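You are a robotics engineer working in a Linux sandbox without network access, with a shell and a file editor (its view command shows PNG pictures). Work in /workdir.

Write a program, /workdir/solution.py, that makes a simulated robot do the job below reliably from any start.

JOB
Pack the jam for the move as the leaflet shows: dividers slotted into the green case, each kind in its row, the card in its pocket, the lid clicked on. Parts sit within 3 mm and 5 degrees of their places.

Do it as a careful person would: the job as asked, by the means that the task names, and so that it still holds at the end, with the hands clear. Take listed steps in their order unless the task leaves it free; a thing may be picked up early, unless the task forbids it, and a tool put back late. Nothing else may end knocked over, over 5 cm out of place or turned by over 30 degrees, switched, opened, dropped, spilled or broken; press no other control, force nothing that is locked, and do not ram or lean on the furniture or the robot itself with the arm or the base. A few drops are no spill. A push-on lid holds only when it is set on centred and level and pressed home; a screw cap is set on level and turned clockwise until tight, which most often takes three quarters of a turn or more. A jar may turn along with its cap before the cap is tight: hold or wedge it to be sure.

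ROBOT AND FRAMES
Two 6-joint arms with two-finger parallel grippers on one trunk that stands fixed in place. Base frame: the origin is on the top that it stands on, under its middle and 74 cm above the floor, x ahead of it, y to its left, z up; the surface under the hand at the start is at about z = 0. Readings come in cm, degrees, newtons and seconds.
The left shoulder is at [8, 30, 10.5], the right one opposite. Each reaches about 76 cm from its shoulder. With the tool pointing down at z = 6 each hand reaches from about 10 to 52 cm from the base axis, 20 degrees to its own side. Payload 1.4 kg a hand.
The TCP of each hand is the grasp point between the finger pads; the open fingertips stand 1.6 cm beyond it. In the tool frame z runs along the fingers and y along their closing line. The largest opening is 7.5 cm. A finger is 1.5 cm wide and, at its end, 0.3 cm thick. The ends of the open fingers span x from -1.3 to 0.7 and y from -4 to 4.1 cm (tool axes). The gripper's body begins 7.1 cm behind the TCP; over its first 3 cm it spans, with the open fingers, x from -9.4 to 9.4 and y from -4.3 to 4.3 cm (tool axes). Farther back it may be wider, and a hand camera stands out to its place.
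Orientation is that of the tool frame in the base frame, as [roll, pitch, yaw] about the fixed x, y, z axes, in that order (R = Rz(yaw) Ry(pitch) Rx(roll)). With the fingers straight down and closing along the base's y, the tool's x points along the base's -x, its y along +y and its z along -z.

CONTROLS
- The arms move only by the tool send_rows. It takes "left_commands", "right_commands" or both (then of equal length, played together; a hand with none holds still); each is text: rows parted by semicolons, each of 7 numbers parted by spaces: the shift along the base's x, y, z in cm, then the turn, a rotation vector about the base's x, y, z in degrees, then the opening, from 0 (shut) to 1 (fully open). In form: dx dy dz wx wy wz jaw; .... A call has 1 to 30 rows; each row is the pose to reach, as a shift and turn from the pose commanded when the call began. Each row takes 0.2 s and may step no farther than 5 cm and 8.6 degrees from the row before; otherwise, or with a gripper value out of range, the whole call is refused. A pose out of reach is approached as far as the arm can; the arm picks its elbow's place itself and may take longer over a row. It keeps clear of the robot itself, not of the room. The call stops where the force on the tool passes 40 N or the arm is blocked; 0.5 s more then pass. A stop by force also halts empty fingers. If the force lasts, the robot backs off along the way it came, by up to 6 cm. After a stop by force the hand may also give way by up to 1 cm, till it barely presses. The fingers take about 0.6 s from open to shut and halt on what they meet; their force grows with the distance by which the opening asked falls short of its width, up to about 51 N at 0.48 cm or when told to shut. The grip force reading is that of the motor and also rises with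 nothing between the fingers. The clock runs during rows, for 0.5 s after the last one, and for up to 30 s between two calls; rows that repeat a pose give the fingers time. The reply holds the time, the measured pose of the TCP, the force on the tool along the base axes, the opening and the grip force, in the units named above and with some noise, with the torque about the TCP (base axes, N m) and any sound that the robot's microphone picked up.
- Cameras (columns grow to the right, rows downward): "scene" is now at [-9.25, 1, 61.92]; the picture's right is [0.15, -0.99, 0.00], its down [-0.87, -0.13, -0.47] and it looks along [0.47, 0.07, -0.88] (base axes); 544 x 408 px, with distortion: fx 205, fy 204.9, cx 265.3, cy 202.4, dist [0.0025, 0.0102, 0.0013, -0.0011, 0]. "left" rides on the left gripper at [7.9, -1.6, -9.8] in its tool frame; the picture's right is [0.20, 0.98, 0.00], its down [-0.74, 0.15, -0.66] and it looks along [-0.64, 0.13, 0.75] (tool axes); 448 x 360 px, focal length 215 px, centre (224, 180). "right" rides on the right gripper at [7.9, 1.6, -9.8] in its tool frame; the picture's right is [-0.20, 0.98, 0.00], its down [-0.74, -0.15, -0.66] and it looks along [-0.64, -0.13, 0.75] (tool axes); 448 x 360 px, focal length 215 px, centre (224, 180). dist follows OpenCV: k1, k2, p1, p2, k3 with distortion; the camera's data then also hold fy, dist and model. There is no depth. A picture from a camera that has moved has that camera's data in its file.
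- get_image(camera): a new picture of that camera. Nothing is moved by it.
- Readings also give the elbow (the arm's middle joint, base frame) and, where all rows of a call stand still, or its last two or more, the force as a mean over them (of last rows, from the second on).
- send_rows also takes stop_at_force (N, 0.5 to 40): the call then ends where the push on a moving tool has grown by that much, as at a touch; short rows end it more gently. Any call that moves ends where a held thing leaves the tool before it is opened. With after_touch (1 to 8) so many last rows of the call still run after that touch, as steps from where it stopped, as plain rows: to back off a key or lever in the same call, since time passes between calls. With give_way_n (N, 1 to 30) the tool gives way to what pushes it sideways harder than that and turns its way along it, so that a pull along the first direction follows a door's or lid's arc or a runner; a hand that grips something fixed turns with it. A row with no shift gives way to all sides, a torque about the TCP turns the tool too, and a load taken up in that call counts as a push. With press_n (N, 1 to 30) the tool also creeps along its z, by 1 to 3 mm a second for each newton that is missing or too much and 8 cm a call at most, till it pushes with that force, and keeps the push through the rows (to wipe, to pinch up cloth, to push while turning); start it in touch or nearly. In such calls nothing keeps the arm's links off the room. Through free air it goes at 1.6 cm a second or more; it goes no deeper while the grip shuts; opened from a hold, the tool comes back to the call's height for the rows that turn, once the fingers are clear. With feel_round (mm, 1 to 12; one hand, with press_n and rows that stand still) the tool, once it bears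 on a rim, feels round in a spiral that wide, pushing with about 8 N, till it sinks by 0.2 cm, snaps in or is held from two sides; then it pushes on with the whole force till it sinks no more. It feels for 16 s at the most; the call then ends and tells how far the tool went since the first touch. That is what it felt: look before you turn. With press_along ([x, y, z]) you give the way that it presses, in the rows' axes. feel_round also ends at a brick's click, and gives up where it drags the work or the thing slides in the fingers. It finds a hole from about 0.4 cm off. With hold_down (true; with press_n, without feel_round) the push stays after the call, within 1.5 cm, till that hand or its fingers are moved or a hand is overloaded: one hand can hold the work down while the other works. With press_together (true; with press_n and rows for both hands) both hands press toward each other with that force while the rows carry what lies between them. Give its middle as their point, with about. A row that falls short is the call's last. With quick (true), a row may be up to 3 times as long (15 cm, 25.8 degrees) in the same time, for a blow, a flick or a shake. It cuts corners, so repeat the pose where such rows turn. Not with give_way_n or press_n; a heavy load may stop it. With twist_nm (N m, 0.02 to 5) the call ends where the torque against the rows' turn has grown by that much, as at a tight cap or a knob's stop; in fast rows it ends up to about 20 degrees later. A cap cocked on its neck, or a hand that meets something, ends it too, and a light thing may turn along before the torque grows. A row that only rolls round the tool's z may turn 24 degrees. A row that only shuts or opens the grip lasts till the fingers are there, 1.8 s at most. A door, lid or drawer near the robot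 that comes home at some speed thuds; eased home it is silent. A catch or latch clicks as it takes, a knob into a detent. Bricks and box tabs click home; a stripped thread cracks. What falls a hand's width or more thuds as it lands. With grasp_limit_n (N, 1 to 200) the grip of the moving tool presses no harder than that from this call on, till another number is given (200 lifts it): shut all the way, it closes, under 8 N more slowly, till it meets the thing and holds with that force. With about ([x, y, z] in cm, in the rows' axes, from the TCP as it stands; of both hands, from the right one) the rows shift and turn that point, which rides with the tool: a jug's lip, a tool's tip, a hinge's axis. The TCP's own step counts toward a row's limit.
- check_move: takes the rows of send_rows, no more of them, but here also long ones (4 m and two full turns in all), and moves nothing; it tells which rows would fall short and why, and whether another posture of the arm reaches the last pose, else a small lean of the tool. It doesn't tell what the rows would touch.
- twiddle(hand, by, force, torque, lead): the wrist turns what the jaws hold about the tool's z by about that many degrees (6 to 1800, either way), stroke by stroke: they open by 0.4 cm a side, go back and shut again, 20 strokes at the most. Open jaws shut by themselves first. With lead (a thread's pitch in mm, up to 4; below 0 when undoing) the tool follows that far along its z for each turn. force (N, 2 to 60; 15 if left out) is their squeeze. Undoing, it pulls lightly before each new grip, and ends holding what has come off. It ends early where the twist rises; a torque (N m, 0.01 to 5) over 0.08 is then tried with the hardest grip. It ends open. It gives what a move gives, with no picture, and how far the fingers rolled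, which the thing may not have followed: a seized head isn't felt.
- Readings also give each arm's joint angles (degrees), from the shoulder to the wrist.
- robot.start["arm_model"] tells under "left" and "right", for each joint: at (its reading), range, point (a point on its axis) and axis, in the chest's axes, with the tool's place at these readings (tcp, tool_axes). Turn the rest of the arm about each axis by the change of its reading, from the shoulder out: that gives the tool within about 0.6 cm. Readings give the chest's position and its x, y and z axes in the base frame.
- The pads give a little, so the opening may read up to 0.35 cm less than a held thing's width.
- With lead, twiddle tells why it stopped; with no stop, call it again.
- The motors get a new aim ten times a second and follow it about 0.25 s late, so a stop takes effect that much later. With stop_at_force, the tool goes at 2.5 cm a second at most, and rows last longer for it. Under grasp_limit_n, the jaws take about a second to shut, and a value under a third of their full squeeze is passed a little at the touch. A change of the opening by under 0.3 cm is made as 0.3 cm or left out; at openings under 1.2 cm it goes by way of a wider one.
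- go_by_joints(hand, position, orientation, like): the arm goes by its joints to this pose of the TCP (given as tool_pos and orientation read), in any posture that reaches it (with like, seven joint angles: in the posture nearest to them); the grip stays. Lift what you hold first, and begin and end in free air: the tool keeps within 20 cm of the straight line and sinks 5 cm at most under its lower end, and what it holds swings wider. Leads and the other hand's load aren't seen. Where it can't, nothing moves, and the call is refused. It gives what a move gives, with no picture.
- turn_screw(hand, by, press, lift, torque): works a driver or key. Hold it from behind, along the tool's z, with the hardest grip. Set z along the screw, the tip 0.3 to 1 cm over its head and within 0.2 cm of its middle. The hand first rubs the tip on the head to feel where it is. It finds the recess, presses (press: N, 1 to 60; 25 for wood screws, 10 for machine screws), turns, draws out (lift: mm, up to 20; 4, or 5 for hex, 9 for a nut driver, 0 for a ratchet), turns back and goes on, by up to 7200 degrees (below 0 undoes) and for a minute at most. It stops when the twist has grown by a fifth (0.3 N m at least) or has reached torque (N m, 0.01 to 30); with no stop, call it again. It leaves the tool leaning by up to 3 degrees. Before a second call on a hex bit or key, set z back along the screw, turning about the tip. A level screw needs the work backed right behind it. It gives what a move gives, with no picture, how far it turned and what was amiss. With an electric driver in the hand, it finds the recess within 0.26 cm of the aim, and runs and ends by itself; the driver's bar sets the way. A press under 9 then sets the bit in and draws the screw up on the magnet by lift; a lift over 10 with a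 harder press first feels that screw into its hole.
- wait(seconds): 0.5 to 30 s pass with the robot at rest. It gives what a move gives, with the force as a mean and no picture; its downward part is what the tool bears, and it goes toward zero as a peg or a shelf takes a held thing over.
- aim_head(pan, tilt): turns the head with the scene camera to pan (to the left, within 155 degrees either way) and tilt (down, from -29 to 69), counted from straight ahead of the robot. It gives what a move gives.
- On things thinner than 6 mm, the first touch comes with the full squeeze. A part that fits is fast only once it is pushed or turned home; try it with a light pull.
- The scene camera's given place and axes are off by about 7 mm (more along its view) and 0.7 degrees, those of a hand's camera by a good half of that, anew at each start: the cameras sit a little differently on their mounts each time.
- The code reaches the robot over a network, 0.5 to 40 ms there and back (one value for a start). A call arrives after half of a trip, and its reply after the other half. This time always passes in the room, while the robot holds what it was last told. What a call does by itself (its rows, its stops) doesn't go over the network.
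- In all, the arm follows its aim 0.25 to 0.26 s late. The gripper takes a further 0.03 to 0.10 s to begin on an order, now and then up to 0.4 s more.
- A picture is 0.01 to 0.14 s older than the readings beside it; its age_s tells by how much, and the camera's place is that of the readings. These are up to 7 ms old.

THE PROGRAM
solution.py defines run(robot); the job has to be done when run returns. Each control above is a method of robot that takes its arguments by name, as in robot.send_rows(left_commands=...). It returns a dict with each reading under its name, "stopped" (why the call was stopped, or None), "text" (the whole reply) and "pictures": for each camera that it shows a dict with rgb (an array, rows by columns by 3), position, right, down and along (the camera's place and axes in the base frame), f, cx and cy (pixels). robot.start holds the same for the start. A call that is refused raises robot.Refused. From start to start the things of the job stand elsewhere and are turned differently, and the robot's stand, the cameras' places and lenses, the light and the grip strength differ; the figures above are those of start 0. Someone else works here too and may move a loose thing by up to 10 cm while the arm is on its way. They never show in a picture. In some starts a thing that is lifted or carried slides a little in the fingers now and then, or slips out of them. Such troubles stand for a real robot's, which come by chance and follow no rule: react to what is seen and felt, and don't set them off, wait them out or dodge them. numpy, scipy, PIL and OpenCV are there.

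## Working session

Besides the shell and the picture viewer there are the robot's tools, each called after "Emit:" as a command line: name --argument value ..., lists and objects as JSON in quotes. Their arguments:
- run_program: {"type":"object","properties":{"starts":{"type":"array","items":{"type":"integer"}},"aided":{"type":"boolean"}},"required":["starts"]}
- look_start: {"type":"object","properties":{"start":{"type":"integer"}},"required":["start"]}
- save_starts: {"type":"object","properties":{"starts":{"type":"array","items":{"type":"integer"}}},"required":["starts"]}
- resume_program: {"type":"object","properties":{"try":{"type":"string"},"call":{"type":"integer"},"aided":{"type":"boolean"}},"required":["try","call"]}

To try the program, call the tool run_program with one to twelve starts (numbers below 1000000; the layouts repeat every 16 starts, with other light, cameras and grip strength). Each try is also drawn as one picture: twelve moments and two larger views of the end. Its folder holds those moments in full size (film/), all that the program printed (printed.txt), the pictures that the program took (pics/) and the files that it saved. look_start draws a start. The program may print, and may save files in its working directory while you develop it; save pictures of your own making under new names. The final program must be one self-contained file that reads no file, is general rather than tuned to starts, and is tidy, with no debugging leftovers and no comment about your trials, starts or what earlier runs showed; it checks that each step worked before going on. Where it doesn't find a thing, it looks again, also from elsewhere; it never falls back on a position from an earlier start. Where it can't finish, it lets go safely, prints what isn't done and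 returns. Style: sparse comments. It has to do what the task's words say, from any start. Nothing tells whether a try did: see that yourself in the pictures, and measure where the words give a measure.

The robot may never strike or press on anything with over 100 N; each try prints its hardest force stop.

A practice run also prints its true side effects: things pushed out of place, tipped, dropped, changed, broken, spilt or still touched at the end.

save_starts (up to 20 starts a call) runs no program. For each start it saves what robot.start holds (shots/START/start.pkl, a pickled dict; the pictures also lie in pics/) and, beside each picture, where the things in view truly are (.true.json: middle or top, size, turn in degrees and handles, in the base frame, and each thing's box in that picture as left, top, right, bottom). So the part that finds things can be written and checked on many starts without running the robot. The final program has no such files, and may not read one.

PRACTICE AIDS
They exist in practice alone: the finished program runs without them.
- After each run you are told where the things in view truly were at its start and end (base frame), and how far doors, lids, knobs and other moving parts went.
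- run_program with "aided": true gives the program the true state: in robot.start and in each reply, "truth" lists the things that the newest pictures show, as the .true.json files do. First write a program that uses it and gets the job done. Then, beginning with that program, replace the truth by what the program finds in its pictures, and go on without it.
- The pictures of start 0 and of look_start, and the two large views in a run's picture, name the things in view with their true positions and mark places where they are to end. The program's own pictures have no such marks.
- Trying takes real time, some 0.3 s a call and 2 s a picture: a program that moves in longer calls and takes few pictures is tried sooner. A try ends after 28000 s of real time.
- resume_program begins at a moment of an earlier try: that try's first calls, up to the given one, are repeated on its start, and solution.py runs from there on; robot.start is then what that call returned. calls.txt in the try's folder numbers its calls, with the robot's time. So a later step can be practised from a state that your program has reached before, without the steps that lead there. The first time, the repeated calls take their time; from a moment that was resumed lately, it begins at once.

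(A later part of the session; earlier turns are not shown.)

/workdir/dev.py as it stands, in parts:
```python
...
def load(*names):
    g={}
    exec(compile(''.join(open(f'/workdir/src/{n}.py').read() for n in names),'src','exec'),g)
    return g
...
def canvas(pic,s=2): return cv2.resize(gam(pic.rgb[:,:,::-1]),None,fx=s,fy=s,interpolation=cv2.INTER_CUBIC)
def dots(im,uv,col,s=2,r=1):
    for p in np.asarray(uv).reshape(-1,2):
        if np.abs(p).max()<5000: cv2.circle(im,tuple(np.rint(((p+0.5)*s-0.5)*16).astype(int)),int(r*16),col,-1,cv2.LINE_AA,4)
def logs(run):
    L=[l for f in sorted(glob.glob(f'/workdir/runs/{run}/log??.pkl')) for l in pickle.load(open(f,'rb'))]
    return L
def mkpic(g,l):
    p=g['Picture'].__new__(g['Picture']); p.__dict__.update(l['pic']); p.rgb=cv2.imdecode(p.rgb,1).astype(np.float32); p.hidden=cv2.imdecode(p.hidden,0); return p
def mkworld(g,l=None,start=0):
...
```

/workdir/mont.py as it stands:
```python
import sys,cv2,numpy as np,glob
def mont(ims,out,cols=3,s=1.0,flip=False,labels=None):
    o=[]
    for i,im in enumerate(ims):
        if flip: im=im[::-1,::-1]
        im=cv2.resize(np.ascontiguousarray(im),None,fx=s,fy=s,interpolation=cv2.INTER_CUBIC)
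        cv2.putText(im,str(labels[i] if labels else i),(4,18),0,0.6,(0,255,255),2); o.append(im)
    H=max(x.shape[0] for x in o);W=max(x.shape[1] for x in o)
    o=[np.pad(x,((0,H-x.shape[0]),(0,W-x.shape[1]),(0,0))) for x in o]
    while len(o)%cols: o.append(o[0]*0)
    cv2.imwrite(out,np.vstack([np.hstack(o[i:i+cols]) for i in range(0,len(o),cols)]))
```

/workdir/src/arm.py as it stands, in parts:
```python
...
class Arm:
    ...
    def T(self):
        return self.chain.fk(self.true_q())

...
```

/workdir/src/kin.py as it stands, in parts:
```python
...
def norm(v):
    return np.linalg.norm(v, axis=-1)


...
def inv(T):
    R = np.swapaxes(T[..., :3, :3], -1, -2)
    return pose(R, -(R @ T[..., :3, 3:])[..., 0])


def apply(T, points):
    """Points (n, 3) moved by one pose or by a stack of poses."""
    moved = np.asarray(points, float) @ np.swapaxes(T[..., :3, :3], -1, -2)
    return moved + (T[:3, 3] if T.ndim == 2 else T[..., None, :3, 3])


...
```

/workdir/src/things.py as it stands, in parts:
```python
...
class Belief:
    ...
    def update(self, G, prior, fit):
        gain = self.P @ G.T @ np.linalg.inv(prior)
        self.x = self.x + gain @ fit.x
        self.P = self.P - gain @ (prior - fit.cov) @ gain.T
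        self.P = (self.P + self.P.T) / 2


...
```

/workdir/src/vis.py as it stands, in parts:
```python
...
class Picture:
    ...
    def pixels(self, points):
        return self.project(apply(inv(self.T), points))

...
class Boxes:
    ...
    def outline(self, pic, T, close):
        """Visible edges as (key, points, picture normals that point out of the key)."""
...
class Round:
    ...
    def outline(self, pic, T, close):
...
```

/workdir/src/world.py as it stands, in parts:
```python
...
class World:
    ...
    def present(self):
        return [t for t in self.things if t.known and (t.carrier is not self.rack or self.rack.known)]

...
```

Emit:
run_program --starts '[1,2,3,4,5,6]' --aided true

```text
start 1: the program ran to its end; ended at 491 s after 375 calls; force stops 0; side effects: none; picture: runs/015_start1/film.png
truly, at the start (base frame, cm): jam case middle [35.5, -16.2, 2.6], turned -90.0 degrees; white divider middle [28.3, -30.8, 3.0], turned -178.0 degrees; blue divider middle [28.5, -36.8, 3.0], turned -178.0 degrees; white divider middle [28.4, -33.8, 3.0], turned -178.0 degrees; blue divider middle [28.6, -39.8, 3.0], turned -178.0 degrees; fragile card middle [28.7, -42.8, 4.2], turned -178.0 degrees; cherry jam jar middle [38.1, -0.1, 3.4], turned -13.0 degrees; cherry jam jar middle [18.0, -21.1, 3.4], turned 46.0 degrees; cherry jam jar middle [29.0, 7.3, 3.4], turned 109.0 degrees; peach jam jar middle [43.3, 15.8, 3.4], turned -120.0 degrees; peach jam jar middle [21.5, 30.2, 3.4], turned -65.0 degrees; peach jam jar middle [8.3, 12.3, 3.4], turned -13.0 degrees; fig jam jar middle [46.0, 5.5, 3.4], turned -18.0 degrees; fig jam jar middle [58.1, 12.4, 3.4], turned 179.0 degrees; fig jam jar middle [20.6, -13.1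, 3.4], turned -95.0 degrees; clear lid middle [37.4, -62.9, 2.8], turned 140.0 degrees
truly, at the end (base frame, cm): jam case middle [35.5, -16.2, 2.6], turned -90.0 degrees; white divider middle [39.1, -16.2, 2.6], turned -90.0 degrees; blue divider middle [36.1, -19.2, 2.6], turned -180.0 degrees; white divider middle [33.2, -16.2, 2.6], turned -90.0 degrees; blue divider middle [36.1, -13.2, 2.6], turned -180.0 degrees; fragile card middle [25.9, -16.2, 3.8], turned -90.0 degrees; cherry jam jar middle [42.0, -16.1, 3.8], turned -16.0 degrees; cherry jam jar middle [17.8, -21.1, 3.4], turned 47.0 degrees; cherry jam jar middle [41.9, -22.0, 3.8], turned 62.0 degrees; peach jam jar middle [43.3, 15.8, 3.4], turned -120.0 degrees; peach jam jar middle [21.5, 30.2, 3.4], turned -65.0 degrees; peach jam jar middle [8.3, 12.3, 3.4], turned -13.0 degrees; fig jam jar middle [46.0, 5.5, 3.4], turned -18.0 degrees; fig jam jar middle [58.1, 12.4, 3.4], turned 179.0 degrees; fig jam jar middle [20.6, -13.1, 3.4], turned -95.0 degrees; clear lid middle [37.4, -62.9, 2.8], turned 140.0 degrees
4/1.00 1.0/1.00 1.0/1.00 0.3/0.89 0.8/1.00 1.7/1.00 1.7/1.00
STOP 348 stopped in row 4 (right hand): the held thing left the tool; the commanded pose is now the measured one
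TROUBLE the cherry jar is not seen in the hand
SURVEY [0.   0.78] [ 40. -22. -13. -66.]  1.4/2 1.7/1 1.5/2 35.1/1.00 1.7/1.00 1.6/1.00 1.0/1.00 1.0/1.00 0.3/0.90 0.8/1.00 1.7/1.00 1.7/1.00
TROUBLE the cherry jar is not seen in the hand
SURVEY [0.   0.76] [ 40. -22. -13. -66.]  1.4/2 1.8/1 1.5/2 35.2/1.00 1.7/1.00 1.6/1.00 1.0/1.00 1.0/1.00 0.3/0.87 0.8/1.00 1.7/1.00 1.7/1.00
TROUBLE the cherry jar is not seen in the hand
s if not site.thing])
    ~~~~~~~~~~^^^^^^^^^^^^^^^^^^^^^^^^^^^^^^^^^^^^^^^^^^^^^^^^^^^
  File "solution.py", line 1478, in g
    r = f(*a, **k)
  File "solution.py", line 1361, in bring
    return self.put(arm, min(sites, key=lambda s: self.rate_put(arm, arm.held, s)[:, grip].min()))
           ~~~~~~~~^^^^^^^^^^^^^^^^^^^^^^^^^^^^^^^^^^^^^^^^^^^^^^^^^^^^^^^^^^^^^^^^^^^^^^^^^^^^^^^
  File "solution.py", line 1478, in g
    r = f(*a, **k)
  File "solution.py", line 1296, in put
    look()
    ~~~~^^
  File "solution.py", line 1289, in look
    self.check_load(arm, self.follow_up(arm, site.carrier) if site.carrier else arm.look())
    ~~~~~~~~~~~~~~~^^^^^^^^^^^^^^^^^^^^^^^^^^^^^^^^^^^^^^^^^^^^^^^^^^^^^^^^^^^^^^^^^^^^^^^^
  File "solution.py", line 1219, in check_load
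    raise Trouble('the %s is not seen in the hand' % thing.name)
<run_path>.Trouble: the cherry jar is not seen in the hand


END t=492/720

start 2: the program ran to its end; ended at 441 s after 340 calls; force stops 0; side effects: none; picture: runs/015_start2/film.png
truly, at the start (base frame, cm): jam case middle [37.5, -16.7, 2.6], turned 13.0 degrees; white divider middle [34.5, -33.7, 3.0], turned -166.0 degrees; blue divider middle [36.0, -39.5, 3.0], turned -166.0 degrees; white divider middle [35.3, -36.6, 3.0], turned -166.0 degrees; blue divider middle [36.8, -42.4, 3.0], turned -166.0 degrees; fragile card middle [37.5, -45.3, 4.2], turned -166.0 degrees; cherry jam jar middle [21.6, 24.3, 3.4], turned 51.0 degrees; cherry jam jar middle [18.8, -10.5, 3.4], turned -86.0 degrees; cherry jam jar middle [35.5, 7.9, 3.4], turned -13.0 degrees; peach jam jar middle [8.7, 5.9, 3.4], turned 17.0 degrees; peach jam jar middle [59.4, 9.5, 3.4], turned -24.0 degrees; peach jam jar middle [18.1, 0.9, 3.4], turned -10.0 degrees; fig jam jar middle [37.1, -0.2, 3.4], turned -88.0 degrees; fig jam jar middle [30.7, 31.1, 3.4], turned 121.0 degrees; fig jam jar middle [38.9, 17.2, 3.4], turned 42.0 degrees; clear lid middle [33.6, -62.6, 2.8], turned 9.0 degrees
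truly, at the end (base frame, cm): jam case middle [37.5, -16.7, 2.6], turned 13.0 degrees; white divider middle [36.7, -13.3, 2.6], turned -166.0 degrees; blue divider middle [40.2, -15.5, 2.6], turned -77.0 degrees; white divider middle [38.1, -19.0, 2.6], turned -167.0 degrees; blue divider middle [34.6, -16.9, 2.6], turned -77.0 degrees; fragile card middle [39.7, -26.3, 3.8], turned -167.0 degrees; cherry jam jar middle [41.4, -9.2, 3.8], turned 3.0 degrees; cherry jam jar middle [30.2, -11.8, 3.8], turned -103.0 degrees; cherry jam jar middle [35.8, -10.5, 3.8], turned -46.0 degrees; peach jam jar middle [8.7, 5.9, 3.4], turned 17.0 degrees; peach jam jar middle [59.4, 9.5, 3.4], turned -24.0 degrees; peach jam jar middle [18.1, 0.9, 3.4], turned -10.0 degrees; fig jam jar middle [37.1, -0.2, 3.4], turned -88.0 degrees; fig jam jar middle [30.7, 31.1, 3.4], turned 121.0 degrees; fig jam jar middle [38.9, 17.2, 3.4], turned 42.0 degrees; clear lid middle [33.6, -62.6, 2.8], turned 9.0 degrees
/1.00 1.8/1.00 -- -- 1.5/1.00 1.7/1.00 1.5/1.00
TROUBLE the peach jar is not where it was
SURVEY [0.   0.72] [  6.  -7. -63. -69.]  9.0/-0 1.0/0 9.0/1 2.9/1.00 3.1/1.00 5.0/1.00 1.8/0.99 -- -- 1.5/1.00 1.6/1.00 0.9/1.00
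SURVEY [0.   0.72] [  6.  -7. -63. -69.]  9.0/-0 1.0/0 9.0/1 2.9/1.00 3.1/1.00 5.0/1.00 1.8/1.00 -- -- 1.5/1.00 0.9/1.00 1.6/1.00
TROUBLE the peach jar is not where it was
SURVEY [0.   0.73] [  6.  -7. -63. -69.]  9.0/-0 1.0/0 9.0/1 2.9/1.00 3.1/1.00 5.0/1.00 1.8/0.99 -- -- 1.5/1.00 1.6/1.00 1.5/1.00
SURVEY [0.   0.73] [  6.  -7. -63. -69.]  9.0/-0 1.0/0 9.0/1 2.9/1.00 3.1/1.00 5.0/1.00 1.8/0.99 -- -- 1.5/1.00 1.6/1.00 1.5/1.00
TROUBLE the peach jar is not where it was
Traceback (most recent call last):
  File "solution.py", line 1523, in debug_run
    try: body(w)
         ~~~~^^^
  File "solution.py", line 1537, in body
    w.prepare(); w.pack()
                 ~~~~~~^^
  File "solution.py", line 1424, in pack
    self.bring(loose, [site for site in sites if not site.thing])
    ~~~~~~~~~~^^^^^^^^^^^^^^^^^^^^^^^^^^^^^^^^^^^^^^^^^^^^^^^^^^^
  File "solution.py", line 1478, in g
    r = f(*a, **k)
  File "solution.py", line 1369, in bring
    self.approach(arm, thing, turn, grip)
    ~~~~~~~~~~~~~^^^^^^^^^^^^^^^^^^^^^^^^
  File "solution.py", line 1246, in approach
    pic = self.follow_up(arm, base, 1.5)
  File "solution.py", line 1212, in follow_up
    raise Lost('the %s is not where it was' % thing.name)
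<run_path>.Lost: the peach jar is not where it was


END t=441/565

start 3: the program ran to its end; ended at 659 s after 517 calls; force stops 0; side effects: none; picture: runs/015_start3/film.png
truly, at the start (base frame, cm): jam case middle [35.4, -3.4, 2.6], turned 89.0 degrees; white divider middle [39.4, -20.6, 3.0], turned 176.0 degrees; blue divider middle [39.1, -26.6, 3.0], turned 176.0 degrees; white divider middle [39.2, -23.6, 3.0], turned 176.0 degrees; blue divider middle [38.9, -29.6, 3.0], turned 176.0 degrees; fragile card middle [38.7, -32.6, 4.2], turned 176.0 degrees; cherry jam jar middle [25.6, 34.2, 3.4], turned 83.0 degrees; cherry jam jar middle [33.6, 11.9, 3.4], turned 15.0 degrees; cherry jam jar middle [38.1, 36.8, 3.4], turned -149.0 degrees; peach jam jar middle [28.5, 24.7, 3.4], turned 140.0 degrees; peach jam jar middle [54.7, 18.9, 3.4], turned -16.0 degrees; peach jam jar middle [51.0, 36.2, 3.4], turned -102.0 degrees; fig jam jar middle [43.4, 12.2, 3.4], turned 139.0 degrees; fig jam jar middle [17.4, -18.1, 3.4], turned 58.0 degrees; fig jam jar middle [5.8, 8.4, 3.4], turned 96.0 degrees; clear lid middle [34.4, -52.2, 2.8], turned 47.0 degrees
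truly, at the end (base frame, cm): jam case middle [35.4, -3.4, 2.6], turned 89.0 degrees; white divider middle [31.8, -3.3, 2.6], turned -91.0 degrees; blue divider middle [34.8, -0.4, 2.6], turned 179.0 degrees; white divider middle [37.7, -3.4, 2.6], turned -91.0 degrees; blue divider middle [34.7, -6.3, 2.6], turned 179.0 degrees; fragile card middle [45.1, -3.6, 3.8], turned -90.0 degrees; cherry jam jar middle [28.5, -8.9, 3.8], turned 6.0 degrees; cherry jam jar middle [28.8, -3.1, 3.8], turned -2.0 degrees; cherry jam jar middle [29.0, 2.6, 3.8], turned 164.0 degrees; peach jam jar middle [34.5, 2.8, 3.8], turned 108.0 degrees; peach jam jar middle [34.5, -9.1, 3.8], turned -18.0 degrees; peach jam jar middle [34.8, -3.4, 3.8], turned -149.0 degrees; fig jam jar middle [40.6, 2.6, 3.8], turned 122.0 degrees; fig jam jar middle [40.3, -9.6, 3.8], turned 71.0 degrees; fig jam jar middle [40.5, -3.2, 3.8], turned 153.0 degrees; clear lid middle [34.8, -3.4, 7.2], turned 89.0 degrees
SURVEY [0.55 0.63] [  7. -54. -47. -41.]  1.2/1 1.3/1 1.4/1 1.2/1.00 2.1/1.00 1.9/0.93 1.1/1.00 1.6/0.99 1.9/0.96 0.7/1.00 0.7/1.00 1.2/1.00
HEARD 509 heard: snap [-0.4, -1.8, 24.5] [0.0, 0.5, 0.9]

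END t=659/889

start 4: the program ran to its end; ended at 606 s after 494 calls; force stops 0; side effects: jam fig2 is still touched; picture: runs/015_start4/film.png
truly, at the start (base frame, cm): jam case middle [36.6, -21.4, 2.6], turned -82.0 degrees; white divider middle [27.6, -35.6, 3.0], turned -178.0 degrees; blue divider middle [27.8, -41.6, 3.0], turned -178.0 degrees; white divider middle [27.7, -38.6, 3.0], turned -178.0 degrees; blue divider middle [27.9, -44.6, 3.0], turned -178.0 degrees; cherry jam jar middle [16.0, 2.6, 3.4], turned 96.0 degrees; cherry jam jar middle [24.9, -2.3, 3.4], turned -9.0 degrees; cherry jam jar middle [46.3, -5.6, 3.4], turned -121.0 degrees; peach jam jar middle [9.3, 11.7, 3.4], turned 85.0 degrees; peach jam jar middle [18.5, -17.7, 3.4], turned 131.0 degrees; peach jam jar middle [35.2, -4.4, 3.4], turned 62.0 degrees; fig jam jar middle [41.2, 10.9, 3.4], turned -87.0 degrees; fig jam jar middle [54.5, 15.2, 3.4], turned -18.0 degrees; fig jam jar middle [28.1, 5.3, 3.4], turned 110.0 degrees; clear lid middle [31.8, -65.1, 2.8], turned -72.0 degrees; slotted block middle [27.8, -41.6, 1.1], turned -88.0 degrees
truly, at the end (base frame, cm): jam case middle [36.6, -21.4, 2.6], turned -82.0 degrees; white divider middle [40.1, -21.0, 2.6], turned -83.0 degrees; blue divider middle [37.6, -24.2, 2.6], turned -172.0 degrees; white divider middle [34.3, -21.7, 2.6], turned -82.0 degrees; blue divider middle [36.8, -18.4, 2.6], turned -172.0 degrees; fragile card middle [27.0, -22.8, 3.8], turned -82.0 degrees; cherry jam jar middle [42.0, -14.8, 3.8], turned 43.0 degrees; cherry jam jar middle [43.5, -26.5, 3.8], turned -62.0 degrees; cherry jam jar middle [43.0, -20.6, 3.8], turned -144.0 degrees; peach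 jam jar middle [36.9, -21.6, 3.8], turned 93.0 degrees; peach jam jar middle [36.2, -15.5, 3.8], turned 138.0 degrees; peach jam jar middle [37.9, -27.1, 3.8], turned 23.0 degrees; fig jam jar middle [30.5, -16.3, 3.8], turned -95.0 degrees; fig jam jar middle [28.6, -21.9, 11.7], turned -127.0 degrees; fig jam jar middle [31.8, -27.9, 3.8], turned 57.0 degrees; clear lid middle [31.8, -65.1, 2.8], turned -72.0 degrees
0 1.2/1.00 1.2/1.00
SURVEY [0.   0.72] [ 63. -10.  -9. -78.]  4.5/-18 0.9/0 3.4/-18 2.9/0.98 4.5/0.97 6.9/0.87 5.9/1.00 3.1/0.98 4.3/0.88 1.6/1.00 5.5/1.00 1.2/1.00
RELAY 1.91114705678199 [18. -6.]
TROUBLE the case is not where it was
SURVEY [0.   0.73] [ 63. -10.  -9. -78.]  4.5/-18 0.9/0 3.4/-18 2.9/0.98 4.5/0.97 6.9/0.87 5.9/1.00 3.1/0.98 4.3/0.88 1.6/1.00 5.5/1.00 1.4/1.00
TROUBLE the case is not where it was
SURVEY [0.   0.73] [ 63. -10.  -9. -78.]  4.5/-18 0.9/0 3.4/-18 2.9/0.98 4.5/0.97 6.9/0.87 5.9/1.00 3.1/0.98 4.3/0.88 1.6/1.00 5.5/1.00 1.4/1.00
TROUBLE the case is not where it was
, in pack
    self.bring(loose, [site for site in sites if not site.thing])
    ~~~~~~~~~~^^^^^^^^^^^^^^^^^^^^^^^^^^^^^^^^^^^^^^^^^^^^^^^^^^^
  File "solution.py", line 1478, in g
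    r = f(*a, **k)
  File "solution.py", line 1361, in bring
    return self.put(arm, min(sites, key=lambda s: self.rate_put(arm, arm.held, s)[:, grip].min()))
           ~~~~~~~~^^^^^^^^^^^^^^^^^^^^^^^^^^^^^^^^^^^^^^^^^^^^^^^^^^^^^^^^^^^^^^^^^^^^^^^^^^^^^^^
  File "solution.py", line 1478, in g
    r = f(*a, **k)
  File "solution.py", line 1296, in put
    look()
    ~~~~^^
  File "solution.py", line 1289, in look
    self.check_load(arm, self.follow_up(arm, site.carrier) if site.carrier else arm.look())
                         ~~~~~~~~~~~~~~^^^^^^^^^^^^^^^^^^^
  File "solution.py", line 1212, in follow_up
    raise Lost('the %s is not where it was' % thing.name)
<run_path>.Lost: the case is not where it was


END t=606/840

start 5: the program ran to its end; ended at 460 s after 352 calls; force stops 0; side effects: none; picture: runs/015_start5/film.png
truly, at the start (base frame, cm): jam case middle [24.5, -16.1, 2.6], turned -72.0 degrees; white divider middle [31.9, -34.1, 3.0], turned 170.0 degrees; blue divider middle [30.9, -40.0, 3.0], turned 170.0 degrees; white divider middle [31.4, -37.0, 3.0], turned 170.0 degrees; blue divider middle [30.4, -42.9, 3.0], turned 170.0 degrees; cherry jam jar middle [38.6, 30.6, 3.4], turned 168.0 degrees; cherry jam jar middle [35.4, 9.0, 3.4], turned 51.0 degrees; cherry jam jar middle [48.1, 17.7, 3.4], turned -122.0 degrees; peach jam jar middle [9.0, 11.8, 3.4], turned 18.0 degrees; peach jam jar middle [32.9, 1.1, 3.4], turned -75.0 degrees; peach jam jar middle [34.3, 21.9, 3.4], turned 45.0 degrees; fig jam jar middle [44.4, -1.5, 3.4], turned 108.0 degrees; fig jam jar middle [44.7, -24.3, 3.4], turned 134.0 degrees; fig jam jar middle [44.8, -11.4, 3.4], turned 54.0 degrees; clear lid middle [34.8, -63.2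, 2.8], turned 178.0 degrees; slotted block middle [30.9, -40.0, 1.1], turned -100.0 degrees
truly, at the end (base frame, cm): jam case middle [24.5, -16.1, 2.6], turned -72.0 degrees; white divider middle [27.9, -15.0, 2.6], turned -72.0 degrees; blue divider middle [26.0, -18.7, 2.6], turned -163.0 degrees; white divider middle [22.2, -16.8, 2.6], turned -72.0 degrees; blue divider middle [24.2, -13.1, 2.6], turned -162.0 degrees; fragile card middle [15.3, -19.1, 3.8], turned -72.0 degrees; cherry jam jar middle [28.8, -8.2, 3.8], turned 113.0 degrees; cherry jam jar middle [32.2, -19.7, 3.8], turned 10.0 degrees; cherry jam jar middle [30.5, -13.8, 3.8], turned -162.0 degrees; peach jam jar middle [9.1, 11.5, 3.4], turned 18.0 degrees; peach jam jar middle [23.3, -10.3, 3.8], turned -70.0 degrees; peach jam jar middle [34.3, 21.9, 3.4], turned 45.0 degrees; fig jam jar middle [44.4, -1.5, 3.4], turned 108.0 degrees; fig jam jar middle [44.7, -24.3, 3.4], turned 134.0 degrees; fig jam jar middle [44.8, -11.4, 3.4], turned 54.0 degrees; clear lid middle [34.8, -63.2, 2.8], turned 178.0 degrees
6/1.00 2.7/1.00 2.1/1.00 1.7/0.99 0.8/0.95 2.5/1.00 2.2/1.00 2.6/0.98
STOP 328 stopped in row 4 (right hand): the held thing left the tool; the commanded pose is now the measured one
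TROUBLE the peach jar is not seen in the hand
SURVEY [0.   0.74] [ 52.  -9.  -4. -38.]  10.5/-1 2.8/-1 7.6/-1 10.2/1.00 7.7/1.00 7.3/1.00 2.1/1.00 10.7/0.99 47.0/0.95 2.2/1.00 2.5/1.00 2.6/0.97
TROUBLE the case is not where it was
SURVEY [0.   0.75] [ 52.  -9.  -4. -38.]  10.5/-1 2.8/-2 7.6/-1 10.2/1.00 7.7/1.00 7.3/1.00 2.1/1.00 10.7/0.99 47.2/0.95 2.5/1.00 2.4/1.00 2.6/0.96
TROUBLE the case is not where it was
, in pack
    self.bring(loose, [site for site in sites if not site.thing])
    ~~~~~~~~~~^^^^^^^^^^^^^^^^^^^^^^^^^^^^^^^^^^^^^^^^^^^^^^^^^^^
  File "solution.py", line 1478, in g
    r = f(*a, **k)
  File "solution.py", line 1361, in bring
    return self.put(arm, min(sites, key=lambda s: self.rate_put(arm, arm.held, s)[:, grip].min()))
           ~~~~~~~~^^^^^^^^^^^^^^^^^^^^^^^^^^^^^^^^^^^^^^^^^^^^^^^^^^^^^^^^^^^^^^^^^^^^^^^^^^^^^^^
  File "solution.py", line 1478, in g
    r = f(*a, **k)
  File "solution.py", line 1296, in put
    look()
    ~~~~^^
  File "solution.py", line 1289, in look
    self.check_load(arm, self.follow_up(arm, site.carrier) if site.carrier else arm.look())
                         ~~~~~~~~~~~~~~^^^^^^^^^^^^^^^^^^^
  File "solution.py", line 1212, in follow_up
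    raise Lost('the %s is not where it was' % thing.name)
<run_path>.Lost: the case is not where it was


END t=460/606

start 6: the program ran to its end; ended at 575 s after 451 calls; force stops 0; side effects: none; picture: runs/015_start6/film.png
truly, at the start (base frame, cm): jam case middle [21.6, 2.7, 2.6], turned -1.0 degrees; white divider middle [31.2, -12.9, 3.0], turned 158.0 degrees; blue divider middle [28.9, -18.4, 3.0], turned 158.0 degrees; white divider middle [30.0, -15.6, 3.0], turned 158.0 degrees; blue divider middle [27.7, -21.2, 3.0], turned 158.0 degrees; fragile card middle [26.6, -24.0, 4.2], turned 158.0 degrees; cherry jam jar middle [53.7, 48.6, 3.4], turned 113.0 degrees; cherry jam jar middle [30.9, 23.9, 3.4], turned 53.0 degrees; cherry jam jar middle [37.6, -2.5, 3.4], turned 7.0 degrees; peach jam jar middle [16.1, 47.3, 3.4], turned 14.0 degrees; peach jam jar middle [35.8, 11.4, 3.4], turned -11.0 degrees; peach jam jar middle [24.5, 47.5, 3.4], turned -55.0 degrees; fig jam jar middle [45.8, 14.1, 3.4], turned -169.0 degrees; fig jam jar middle [16.1, 23.0, 3.4], turned -130.0 degrees; fig jam jar middle [42.3, 34.7, 3.4], turned 3.0 degrees; clear lid middle [39.6, -44.9, 2.8], turned 150.0 degrees
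truly, at the end (base frame, cm): jam case middle [21.6, 2.7, 2.6], turned -1.0 degrees; white divider middle [21.6, 6.2, 2.6], turned 179.0 degrees; blue divider middle [24.5, 3.2, 2.6], turned -91.0 degrees; white divider middle [21.6, 0.3, 2.6], turned 179.0 degrees; blue divider middle [18.6, 3.3, 2.6], turned -91.0 degrees; fragile card middle [21.5, -7.0, 3.8], turned 179.0 degrees; cherry jam jar middle [21.4, 9.6, 3.8], turned 39.0 degrees; cherry jam jar middle [15.8, 9.4, 3.8], turned 24.0 degrees; cherry jam jar middle [27.5, 9.2, 3.8], turned 8.0 degrees; peach jam jar middle [21.7, 3.3, 3.8], turned -120.0 degrees; peach jam jar middle [27.6, 3.2, 3.8], turned -25.0 degrees; peach jam jar middle [15.8, 3.5, 3.8], turned -144.0 degrees; fig jam jar middle [40.9, 10.6, 2.5], turned 127.0 degrees; fig jam jar middle [16.1, 23.0, 3.4], turned -130.0 degrees; fig jam jar middle [15.8, -2.7, 3.8], turned -86.0 degrees; clear lid middle [39.6, -44.9, 2.8], turned 150.0 degrees
.  -3. -43. -57.]  -- -- 4.4/-1 7.3/1.00 6.3/1.00 6.0/0.99 6.0/1.00 5.9/1.00 7.1/0.94 1.3/1.00 7.1/1.00 32.6/1.00
SURVEY [0.   0.45] [ 12.  -3. -43. -57.]  -- -- 4.4/-1 7.3/1.00 6.3/1.00 6.0/0.99 6.0/1.00 5.9/1.00 7.1/0.94 1.3/1.00 7.1/1.00 23.1/1.00
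TROUBLE the case is not where it was
SURVEY [0.   0.45] [ 12.  -3. -43. -57.]  -- -- 4.4/-1 7.3/1.00 6.3/1.00 6.0/0.99 6.0/1.00 5.9/1.00 7.1/0.94 1.3/1.00 7.1/1.00 32.8/1.00
SURVEY [0.   0.45] [ 12.  -3. -43. -57.]  -- -- 4.4/-1 7.3/1.00 6.3/1.00 6.0/0.99 6.0/1.00 5.9/1.00 7.1/0.94 1.3/1.00 7.1/1.00 23.1/1.00
TROUBLE the case is not where it was
, in pack
    self.bring(loose, [site for site in sites if not site.thing])
    ~~~~~~~~~~^^^^^^^^^^^^^^^^^^^^^^^^^^^^^^^^^^^^^^^^^^^^^^^^^^^
  File "solution.py", line 1478, in g
    r = f(*a, **k)
  File "solution.py", line 1361, in bring
    return self.put(arm, min(sites, key=lambda s: self.rate_put(arm, arm.held, s)[:, grip].min()))
           ~~~~~~~~^^^^^^^^^^^^^^^^^^^^^^^^^^^^^^^^^^^^^^^^^^^^^^^^^^^^^^^^^^^^^^^^^^^^^^^^^^^^^^^
  File "solution.py", line 1478, in g
    r = f(*a, **k)
  File "solution.py", line 1296, in put
    look()
    ~~~~^^
  File "solution.py", line 1289, in look
    self.check_load(arm, self.follow_up(arm, site.carrier) if site.carrier else arm.look())
                         ~~~~~~~~~~~~~~^^^^^^^^^^^^^^^^^^^
  File "solution.py", line 1212, in follow_up
    raise Lost('the %s is not where it was' % thing.name)
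<run_path>.Lost: the case is not where it was


END t=575/760
```

```bash
cd /workdir; for s in 1 5 6; do echo "== $s"; grep -B7 -A2 -m1 "STOP" runs/015_start$s/debug.txt | cut -c1-175; done; echo; grep -B6 -m1 TROUBLE runs/015_start2/debug.txt | cut -c1-170; grep -h "DONE" runs/015_start[36]/debug.txt | cut -c1-110; for s in 1 2 3 4 5 6; do grep -m1 SURVEY runs/015_start$s/debug.txt; done
```

```text
== 1
PLAN 1.0 right cherry jar (np.int64(0), np.int64(5)) t=433/658
  342 see cherry jar [-0.08 -0.06 -0.13 -0.23  0.38  0.  ] [-0.01  0.11 -0.  ] 0.87/54
  342 see fig jar [ 0.01  0.01  0.02  0.12 -0.22 -0.01] [-0.12  0.12 -0.  ] 0.97/64
  344 see cherry jar [-0.04 -0.02 -0.06 -0.03  0.21 -0.  ] [-0.03 -0.01  0.  ] 0.84/54
  settle 0.16 lift -0.60 [0. 0. 0.]
  346 see cherry jar [-0.02  0.   -0.01  0.04  0.06  0.01] [ 0.06 -0.03  0.  ] 0.88/58
  settle 0.10 lift -1.02 [0. 0. 0.]
STOP 348 stopped in row 4 (right hand): the held thing left the tool; the commanded pose is now the measured one
  349 refit cherry jar [ 0.03 -0.    0.02  0.    0.01 -0.  ] 0.11/5 z 3.01 | true [  4.9 -18.3   3.4] err [-0.03 -0.41 -3.01] yaw 0.0 tilt 0.0/0.2
TROUBLE the cherry jar is not seen in the hand
== 5
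 CKPT 317
PLAN 1.1 right peach jar (np.int64(5), np.int64(5)) t=404/540
  320 see peach jar [-0.02 -0.01 -0.1  -0.41  0.13  0.02] [ 0.32 -0.74  0.  ] 0.95/59
  322 see peach jar [ 0.01 -0.02 -0.11 -0.47  0.01 -0.01] [-0.06 -0.05 -0.  ] 0.94/61
  settle 0.19 lift 0.01 [0. 0. 0.]
  324 see peach jar [-0.01 -0.02 -0.08 -0.37  0.1   0.02] [ 0.01 -0.03 -0.  ] 0.89/59
  settle 0.08 lift 0.33 [ 0.09 -0.    0.13]
STOP 328 stopped in row 4 (right hand): the held thing left the tool; the commanded pose is now the measured one
  329 refit peach jar [ 0.05 -0.    0.04  0.    0.   -0.  ] 0.20/8 z 3.39 | true [-31.01  -6.72   3.4 ] err [ 0.24  0.29 -3.39] yaw 0.0 tilt 0.0/0.2
TROUBLE the peach jar is not seen in the hand
== 6
PLAN 0.7 left fig jar (np.int64(23), np.int64(5)) t=470/644
  392 see fig jar [ 0.03  0.    0.04 -0.04 -0.24  0.02] [-0.16  0.   -0.  ] 0.73/46
  394 see fig jar [-0.01  0.    0.02 -0.01 -0.    0.  ] [ 0.02 -0.    0.  ] 0.77/49
  settle 0.20 lift 0.52 [0. 0. 0.]
  396 see fig jar [ 0.01 -0.    0.06 -0.05 -0.17  0.01] [-0.03  0.02 -0.  ] 0.80/53
  settle 0.15 lift -0.64 [0. 0. 0.]
  399 refit fig jar [ 0.04  0.    0.06  0.   -0.07  0.  ] 0.65/28 z 2.78 | true [24.   11.32  6.3 ] err [0.12 0.23 0.12] yaw 0.0 tilt 0.0/0.2
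STOP 400 stopped in row 5 (left hand): the held thing left the tool; the commanded pose is now the measured one
 PUT 400 width 0.0
  402 see case [ 0.02 -0.   -0.    0.01 -0.1   0.03] [-0.01 -0.01 -0.04] 0.98/49

 DONE cherry jar  | true [5.49 5.83 3.8 ] err [-0.41 -0.07  0.  ] yaw 0.0 tilt 0.0/0.0
 CKPT 284
PLAN 3.9 left peach jar (np.int64(21), np.int64(10)) t=344/468
  290 see peach jar [-0.02 -0.14  0.06 -0.11 -0.18 -0.16] [-0.32  1.53 -0.  ] 0.46/32
  292 see peach jar [-0.01 -0.03  0.06 -0.13 -0.1  -0.04] [0.04 0.01 0.  ] 0.39/27
  292 see peach jar [ 0.02 -0.    0.03 -0.03 -0.12 -0.  ] [-1.15  0.38 -0.01] 0.24/17
TROUBLE the peach jar is not where it was
 DONE white divider  | true [-0.06  2.9   2.6 ] err [-0.06 -0.05  0.  ] yaw 0.0 tilt 0.0/0.0
 DONE white divider  | true [-0.06 -2.9   2.6 ] err [-0.06  0.05  0.  ] yaw -0.0 tilt 0.0/0.0
 DONE blue divider  | true [2.99 0.05 2.6 ] err [0.04 0.05 0.  ] yaw 0.0 tilt 0.0/0.0
 DONE blue divider  | true [-2.91  0.05  2.6 ] err [0.04 0.05 0.  ] yaw 0.0 tilt 0.0/0.0
 DONE card  | true [ -0.03 -10.3    3.8 ] err [-0.03 -0.03  0.  ] yaw 1.0 tilt 1.0/0.0
 DONE cherry jar  | true [5.89 5.9  3.8 ] err [-0.01  0.    0.  ] yaw 0.0 tilt 0.0/0.0
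 DONE cherry jar  | true [0.18 6.   3.8 ] err [0.18 0.1  0.  ] yaw 0.0 tilt 0.0/0.0
 DONE cherry jar  | true [-5.62  6.2   3.8 ] err [0.28 0.3  0.  ] yaw 0.0 tilt 0.0/0.0
 DONE peach jar  | true [6.18 0.41 3.8 ] err [0.28 0.41 0.  ] yaw 0.0 tilt 0.0/0.0
 DONE peach jar  | true [-0.01 -0.    3.8 ] err [-0.01 -0.    0.  ] yaw 0.0 tilt 0.0/0.0
 DONE peach jar  | true [-5.71  0.2   3.8 ] err [0.19 0.2  0.  ] yaw 0.0 tilt 0.0/0.0
 DONE fig jar  | true [-6.11 -5.61  3.8 ] err [-0.21  0.29  0.  ] yaw 0.0 tilt 0.0/0.0
 DONE fig jar  | true [ 6.09 -5.69  3.8 ] err [0.19 0.21 0.  ] yaw 0.0 tilt 0.0/0.0
 DONE fig jar  | true [ 0.29 -5.7   3.8 ] err [0.29 0.2  0.  ] yaw 0.0 tilt 0.0/0.0
 DONE lid  | true [-0.01 -0.    7.2 ] err [-0.01 -0.    0.05] yaw 0.0 tilt 0.0/0.0
 DONE white divider  | true [0.04 2.9  2.6 ] err [ 0.04 -0.05  0.  ] yaw 0.0 tilt 0.0/0.0
 DONE white divider  | true [ 0.04 -3.    2.6 ] err [ 0.04 -0.05  0.  ] yaw 0.0 tilt 0.0/0.0
 DONE blue divider  | true [ 2.89 -0.05  2.6 ] err [-0.06 -0.05  0.  ] yaw 0.0 tilt 0.0/0.0
 DONE blue divider  | true [-3.01 -0.05  2.6 ] err [-0.06 -0.05  0.  ] yaw 0.0 tilt 0.0/0.0
 DONE card  | true [  0.07 -10.3    3.8 ] err [ 0.07 -0.03  0.  ] yaw 0.0 tilt 1.0/0.0
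 DONE cherry jar  | true [-5.92  6.    3.8 ] err [-0.02  0.1   0.  ] yaw 0.0 tilt 0.0/0.0
 DONE cherry jar  | true [5.79 6.   3.8 ] err [-0.11  0.1   0.  ] yaw 0.0 tilt 0.0/0.0
 DONE cherry jar  | true [-0.32  6.3   3.8 ] err [-0.32  0.4   0.  ] yaw 0.0 tilt 0.0/0.0
 DONE peach jar  | true [-5.81  0.1   3.8 ] err [0.09 0.1  0.  ] yaw 0.0 tilt 0.0/0.0
 DONE peach jar  | true [5.99 0.   3.8 ] err [0.09 0.   0.  ] yaw 0.0 tilt 0.0/0.0
 DONE peach jar  | true [0.09 0.   3.8 ] err [0.09 0.   0.  ] yaw 0.0 tilt 0.0/0.0
 DONE fig jar  | true [-5.7 -6.1  3.8] err [ 0.2 -0.2  0. ] yaw 0.0 tilt 0.0/0.0
SURVEY [0.52 0.76] [ 40. -22. -13. -66.]  1.0/2 1.8/1 1.1/2 1.3/1.00 0.9/1.00 1.4/1.00 0.6/1.00 1.5/1.00 0.3/0.89 0.8/1.00 1.7/1.00 1.7/1.00
SURVEY [0.54 0.71] [  6.  -7. -63. -69.]  1.2/1 2.0/1 1.3/-0 1.7/1.00 1.6/1.00 1.4/1.00 1.8/1.00 -- -- 1.5/1.00 1.7/1.00 1.5/1.00
SURVEY [0.55 0.63] [  7. -54. -47. -41.]  1.2/1 1.3/1 1.4/1 1.2/1.00 2.1/1.00 1.9/0.93 1.1/1.00 1.6/0.99 1.9/0.96 0.7/1.00 0.7/1.00 1.2/1.00
SURVEY [0.49 0.64] [ 63. -10.  -9. -78.]  0.9/1 1.2/1 0.7/1 0.5/0.98 0.5/0.97 0.6/0.87 0.6/1.00 0.6/0.98 0.5/0.88 0.7/1.00 1.2/1.00 1.2/1.00
SURVEY [0.63 0.78] [ 52.  -9.  -4. -38.]  1.7/-1 2.8/-1 2.0/-2 2.0/1.00 2.6/1.00 2.7/1.00 2.1/1.00 1.7/0.99 0.8/0.95 2.5/1.00 2.2/1.00 2.6/0.98
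SURVEY [0.51 0.64] [ 12.  -3. -43. -57.]  1.3/-2 1.9/-1 0.7/-1 1.5/1.00 1.4/1.00 2.1/0.99 1.7/1.00 1.4/1.00 1.5/0.94 1.3/1.00 2.3/1.00 1.9/1.00
```

```bash
cd /workdir; cat > t11.py <<'E'
# in-hand errors per carry: range of (true - believed)
import re,sys,numpy as np
np.set_printoptions(precision=2,suppress=True,linewidth=170)
for r in sys.argv[1:]:
    cur=[];name=None;lifts=[]
    for l in list(open(f'runs/{r}/debug.txt'))+['PLAN']:
        if l.startswith('PLAN'):
            if cur:
                a=np.array(cur); big=np.abs(a[:,:3]).max()>.3 or a[:,4].max()>1.5
                if big: print(r,name,'\n',a)
            cur=[]
        m=re.match(r'\s+(\d+) refit (\D+) \[(.*?)\] ([\d.]+)/(\d+) z (\S+) \| true \[.*?\] err \[(.*?)\] yaw (\S+) tilt ([\d.]+)/([\d.]+)',l)
        if m: name=m[2]; cur.append([*map(float,m[7].split()),float(m[8]),abs(float(m[9])-float(m[10])),float(m[4]),float(m[6]),int(m[1])]) 
E
python t11.py 015_start{1,2,3,4,5,6} | grep -c start; python - <<'E'
import re,glob,numpy as np
from collections import defaultdict
D=defaultdict(list)
for f in glob.glob('/workdir/runs/015*/debug.txt'):
    n=None
    for l in open(f):
        m=re.match(r'\s+\d+ refit (\D+) \[',l)
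        if m: n=m[1].split()[-1]
        if l.startswith('PLAN'): n=None
        m=re.match(r'\s+settle (\S+) lift (\S+)',l)
        if m: D[n].append((float(m[1]),float(m[2])))
for k,v in D.items(): print(k,len(v),np.median(v,0),np.std(v,0))
E
```

```text
18
None 138 [ 0.11 -0.61] [0.04376626 0.82413166]
divider 96 [ 0.07  -0.005] [0.04652088 0.74756351]
card 47 [0.05 0.1 ] [0.03683617 0.6896815 ]
jar 133 [0.08 1.18] [0.07879922 0.48255252]
lid 3 [0.1 1.8] [0.02828427 0.20741799]
```

```bash
cd /workdir; awk '/^PLAN.*jar/{p=1} p' runs/015_start3/debug.txt | grep -E "PLAN|refit|DONE" | sed -E 's/np.int64//g; s/(cherry|peach|fig) jar//; s/yaw 0.0//' | cut -c1-150 | sed -n '8,64p'
```

```text
PLAN 1.0 left  ((21), (6)) t=312/422
  252 refit  [ 0.12 -0.    0.09 -0.01 -0.07  0.  ] 0.71/32 z 2.92 | true [15.36  1.77  6.5 ] err [-0.02  0.01  0.18]  tilt 1.0/0.6
  255 refit  [-0.03 -0.01  0.01  0.01 -0.1  -0.  ] 0.93/42 z 8.05 | true [ 0.28  6.11 11.5 ] err [0.08 0.15 0.05]  tilt 0.0/0.2
  257 refit  [-0.01  0.    0.02 -0.   -0.05  0.  ] 0.76/34 z 5.50 | true [0.28 6.11 8.9 ] err [0.06 0.11 0.  ]  tilt 1.0/0.5
  260 refit  [-0.03 -0.01  0.03  0.02 -0.1  -0.  ] 0.80/36 z 5.72 | true [0.08 6.   9.2 ] err [0.05 0.14 0.08]  tilt 0.0/0.2
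  263 refit  [-0.05 -0.    0.02  0.02 -0.16  0.  ] 0.87/39 z 0.95 | true [0.08 6.   4.4 ] err [0.09 0.11 0.05]  tilt 0.0/0.0
 DONE   | true [0.18 6.   3.8 ] err [0.18 0.1  0.  ]  tilt 0.0/0.0
PLAN 1.3 left  ((1), (7)) t=341/461
  279 refit  [0.19 0.01 0.11 0.   0.1  0.  ] 0.87/39 z 2.90 | true [37.32 10.15  6.4 ] err [-0.12 -0.25  0.1 ]  tilt 1.0/0.6
  282 refit  [ 0.01  0.   -0.   -0.01  0.01 -0.  ] 0.71/32 z 7.60 | true [-5.52  6.2  11.  ] err [0.14 0.14 0.  ]  tilt 1.0/0.9
  285 refit  [ 0.01  0.01  0.   -0.    0.03 -0.  ] 0.78/35 z 5.53 | true [-5.62  6.    9.  ] err [0.1  0.06 0.07]  tilt 1.0/0.6
  288 refit  [ 0.02  0.01 -0.01  0.    0.07 -0.  ] 0.80/36 z 5.73 | true [-5.72  6.1   9.2 ] err [0.17 0.17 0.07]  tilt 1.0/0.3
  291 refit  [-0.01  0.   -0.    0.   -0.06  0.  ] 0.71/32 z 0.88 | true [-5.82  6.    4.3 ] err [0.17 0.11 0.02]  tilt 0.0/0.1
 DONE   | true [-5.62  6.2   3.8 ] err [0.28 0.3  0.  ]  tilt 0.0/0.0
PLAN 0.9 left  ((23), (6)) t=375/506
  308 refit  [ 0.07  0.02 -0.02 -0.    0.2   0.  ] 0.90/38 z 2.95 | true [28.17  6.99  6.3 ] err [-0.11  0.19 -0.05]  tilt 1.0/0.6
  311 refit  [-0.    0.01  0.   -0.01  0.02 -0.  ] 0.77/33 z 8.12 | true [ 6.18  0.81 11.6 ] err [0.12 0.23 0.08]  tilt 0.0/0.8
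  314 refit  [-0.02  0.01  0.02  0.   -0.02  0.  ] 0.77/33 z 5.61 | true [5.98 0.5  9.1 ] err [0.14 0.26 0.09]  tilt 0.0/0.5
  317 refit  [-0.03  0.01  0.02 -0.01 -0.04 -0.  ] 0.60/26 z 5.75 | true [5.99 0.3  9.3 ] err [0.08 0.24 0.15]  tilt 0.0/0.3
  320 refit  [-0.01  0.01  0.02  0.   -0.04 -0.  ] 0.60/26 z 0.76 | true [6.09 0.31 4.3 ] err [0.16 0.22 0.14]  tilt 0.0/0.2
 DONE   | true [6.18 0.41 3.8 ] err [0.28 0.41 0.  ]  tilt 0.0/0.0
PLAN 1.2 left  ((0), (7)) t=408/550
  338 refit  [-0.01  0.   -0.02 -0.    0.01 -0.  ] 0.63/27 z 2.72 | true [ 39.86 -15.41   6.3 ] err [-0.15  0.01  0.18]  tilt 1.0/0.9
  341 refit  [-0.02 -0.02  0.01  0.01 -0.21  0.  ] 0.95/40 z 7.44 | true [-0.12  0.3  10.8 ] err [-0.06 -0.02 -0.03]  tilt 1.0/1.3
  344 refit  [-0.02 -0.01  0.    0.02 -0.14  0.  ] 0.95/40 z 5.42 | true [0.09 0.1  8.8 ] err [-0.08 -0.06 -0.02]  tilt 1.0/0.9
  347 refit  [-0.02 -0.02  0.    0.02 -0.18  0.  ] 0.98/41 z 5.85 | true [-0.01 -0.    9.2 ] err [-0.05 -0.01 -0.05]  tilt 0.0/0.3
  350 refit  [ 0.01 -0.02  0.01  0.02 -0.2   0.  ] 1.00/43 z 0.90 | true [-0.01 -0.    4.2 ] err [-0.05 -0.05 -0.1 ]  tilt 0.0/0.2
 DONE   | true [-0.01 -0.    3.8 ] err [-0.01 -0.    0.  ]  tilt 0.0/0.0
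PLAN 2.1 left  ((21), (8)) t=443/603
  365 refit  [ 0.1   0.01 -0.03 -0.02  0.36  0.  ] 0.84/36 z 2.41 | true [ 22.83 -19.1    5.9 ] err [0.03 0.32 0.09]  tilt 1.0/0.9
  368 refit  [ 0.02  0.01 -0.03  0.    0.13 -0.  ] 0.77/33 z 8.39 | true [-5.52  0.5  11.8 ] err [0.14 0.21 0.01]  tilt 0.0/0.7
  372 refit  [-0.15 -0.    0.    0.   -0.41  0.  ] 0.84/36 z 5.65 | true [-5.91  0.2   9.  ] err [-0.03  0.21 -0.05]  tilt 0.0/0.5
  377 refit  [-0.01  0.01 -0.02  0.    0.09  0.  ] 0.70/30 z 5.88 | true [-5.81  0.1   9.3 ] err [0.08 0.15 0.02]  tilt 0.0/0.1
  380 refit  [-0.17 -0.01 -0.01  0.01 -0.35  0.  ] 0.88/37 z 0.79 | true [-5.71  0.1   4.2 ] err [0.03 0.08 0.01]  tilt 0.0/0.1
 DONE   | true [-5.71  0.2   3.8 ] err [0.19 0.2  0.  ]  tilt 0.0/0.0
PLAN 0.9 right  ((1), (5)) t=480/653
  397 refit  [ 0.03 -0.02  0.05 -0.01 -0.01 -0.  ] 0.66/29 z 2.92 | true [-15.12  17.34   6.3 ] err [-0.18  0.27 -0.02]  tilt 0.0/0.2
  400 refit  [ 0.01 -0.01 -0.   -0.01  0.06  0.  ] 0.73/32 z 8.17 | true [-6.12 -5.31 11.9 ] err [-0.08  0.38  0.33]  tilt 1.0/0.6
  402 refit  [ 0.   -0.01 -0.   -0.02  0.05  0.  ] 0.75/33 z 5.61 | true [-6.02 -5.51  9.3 ] err [-0.12  0.36  0.29]  tilt 0.0/0.4
  407 refit  [-0.   -0.01  0.   -0.02  0.03  0.  ] 0.73/32 z 5.88 | true [-5.91 -5.6   9.5 ] err [-0.09  0.32  0.22]  tilt 0.0/0.4
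  411 refit  [-0.02 -0.01  0.02 -0.01 -0.02  0.  ] 0.58/26 z 0.89 | true [-5.92 -5.5   4.6 ] err [-0.08  0.37  0.31]  tilt 0.0/0.5
 DONE   | true [-6.11 -5.61  3.8 ] err [-0.21  0.29  0.  ]  tilt 0.0/0.0
PLAN 1.2 left  ((22), (7)) t=524/710
  430 refit  [-0.01 -0.01  0.12  0.01 -0.32  0.  ] 0.87/39 z 2.66 | true [15.63 -7.93  6.2 ] err [-0.05  0.06  0.14]  tilt 1.0/0.8
  433 refit  [-0.02 -0.    0.01  0.02 -0.12  0.  ] 0.89/40 z 7.97 | true [ 5.89 -5.5  11.4 ] err [0.03 0.13 0.03]  tilt 0.0/0.3
  435 refit  [-0.01 -0.    0.01  0.02 -0.09  0.  ] 0.93/42 z 5.46 | true [ 6.09 -5.69  8.9 ] err [-0.02  0.08  0.04]  tilt 1.0/0.8
  439 refit  [-0.02 -0.    0.01  0.01 -0.09  0.  ] 0.91/41 z 5.69 | true [ 5.99 -5.8   9.1 ] err [0.03 0.1  0.01]  tilt 0.0/0.2
  442 refit  [-0.02 -0.01  0.02  0.02 -0.13  0.  ] 0.93/42 z 0.96 | true [ 5.89 -5.7   4.4 ] err [0.01 0.15 0.04]  tilt 0.0/0.4
 DONE   | true [ 6.09 -5.69  3.8 ] err [0.19 0.21 0.  ]  tilt 0.0/0.0
PLAN 1.8 left  ((17), (8)) t=563/763
  458 refit  [ 0.04  0.    0.05  0.   -0.04  0.  ] 0.71/32 z 3.03 | true [11.48 29.2   6.4 ] err [ 0.04  0.14 -0.03]  tilt 0.0/0.3
  462 refit  [0.02 0.01 0.   0.   0.07 0.  ] 0.76/34 z 8.19 | true [ 0.59 -5.49 11.7 ] err [0.21 0.22 0.11]  tilt 1.0/0.7
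  465 refit  [ 0.03  0.01 -0.01 -0.    0.13  0.  ] 0.82/37 z 5.40 | true [ 0.29 -5.6   8.8 ] err [0.14 0.22 0.01]  tilt 1.0/0.9
  469 refit  [ 0.03  0.01 -0.01 -0.01  0.1   0.  ] 0.78/35 z 5.77 | true [ 0.19 -5.8   9.2 ] err [0.18 0.19 0.03]  tilt 0.0/0.1
  472 refit  [-0.09 -0.01  0.01  0.01 -0.29  0.  ] 0.78/35 z 0.67 | true [ 0.19 -5.7   4.1 ] err [0.16 0.14 0.03]  tilt 0.0/0.2
 DONE   | true [ 0.29 -5.7   3.8 ] err [0.29 0.2  0.  ]  tilt 0.0/0.0
PLAN 1.6 right lid ((0), (4)) t=600/808
```

```bash
cd /workdir; cat > show.py <<'E'
from dev import *
g=load('kin','vis','things','arm','world','survey','job','dbg'); globals().update(g)
ims=[];lab=[]
for a in sys.argv[1:]:
    r,ns=a.split(':'); L=logs(r)
    for n in map(int,ns.split(',')):
        l=min(L,key=lambda l:abs(l['n']-n)); w=mkworld(g,l); p=mkpic(g,l); im=canvas(p,1.25)
        for th in w.present():
            if th is not w.rack and apply(inv(p.T),th.T[:3,3])[2]>3 and (l['tag']=='scene' or norm(th.xy-p.T[:2,3])<22):
                for s in th.shapes:
                    for k,P,N in s.outline(p,inv(p.T)@th.T,True)[:1]: dots(im,p.pixels(apply(th.T,P[::2])),(255,0,255) if th.name!='fig jar' else (0,255,255),1.25,.8)
        ims.append(im if l['tag']=='scene' else im[:360]); lab.append(f"{r[4:]} {l['n']}")
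mont(ims,'v/a.png',3,1,labels=lab)
E
python show.py 015_start1:346 015_start5:324 015_start6:396,399 015_start2:290,292
```

```text
(no output)
```

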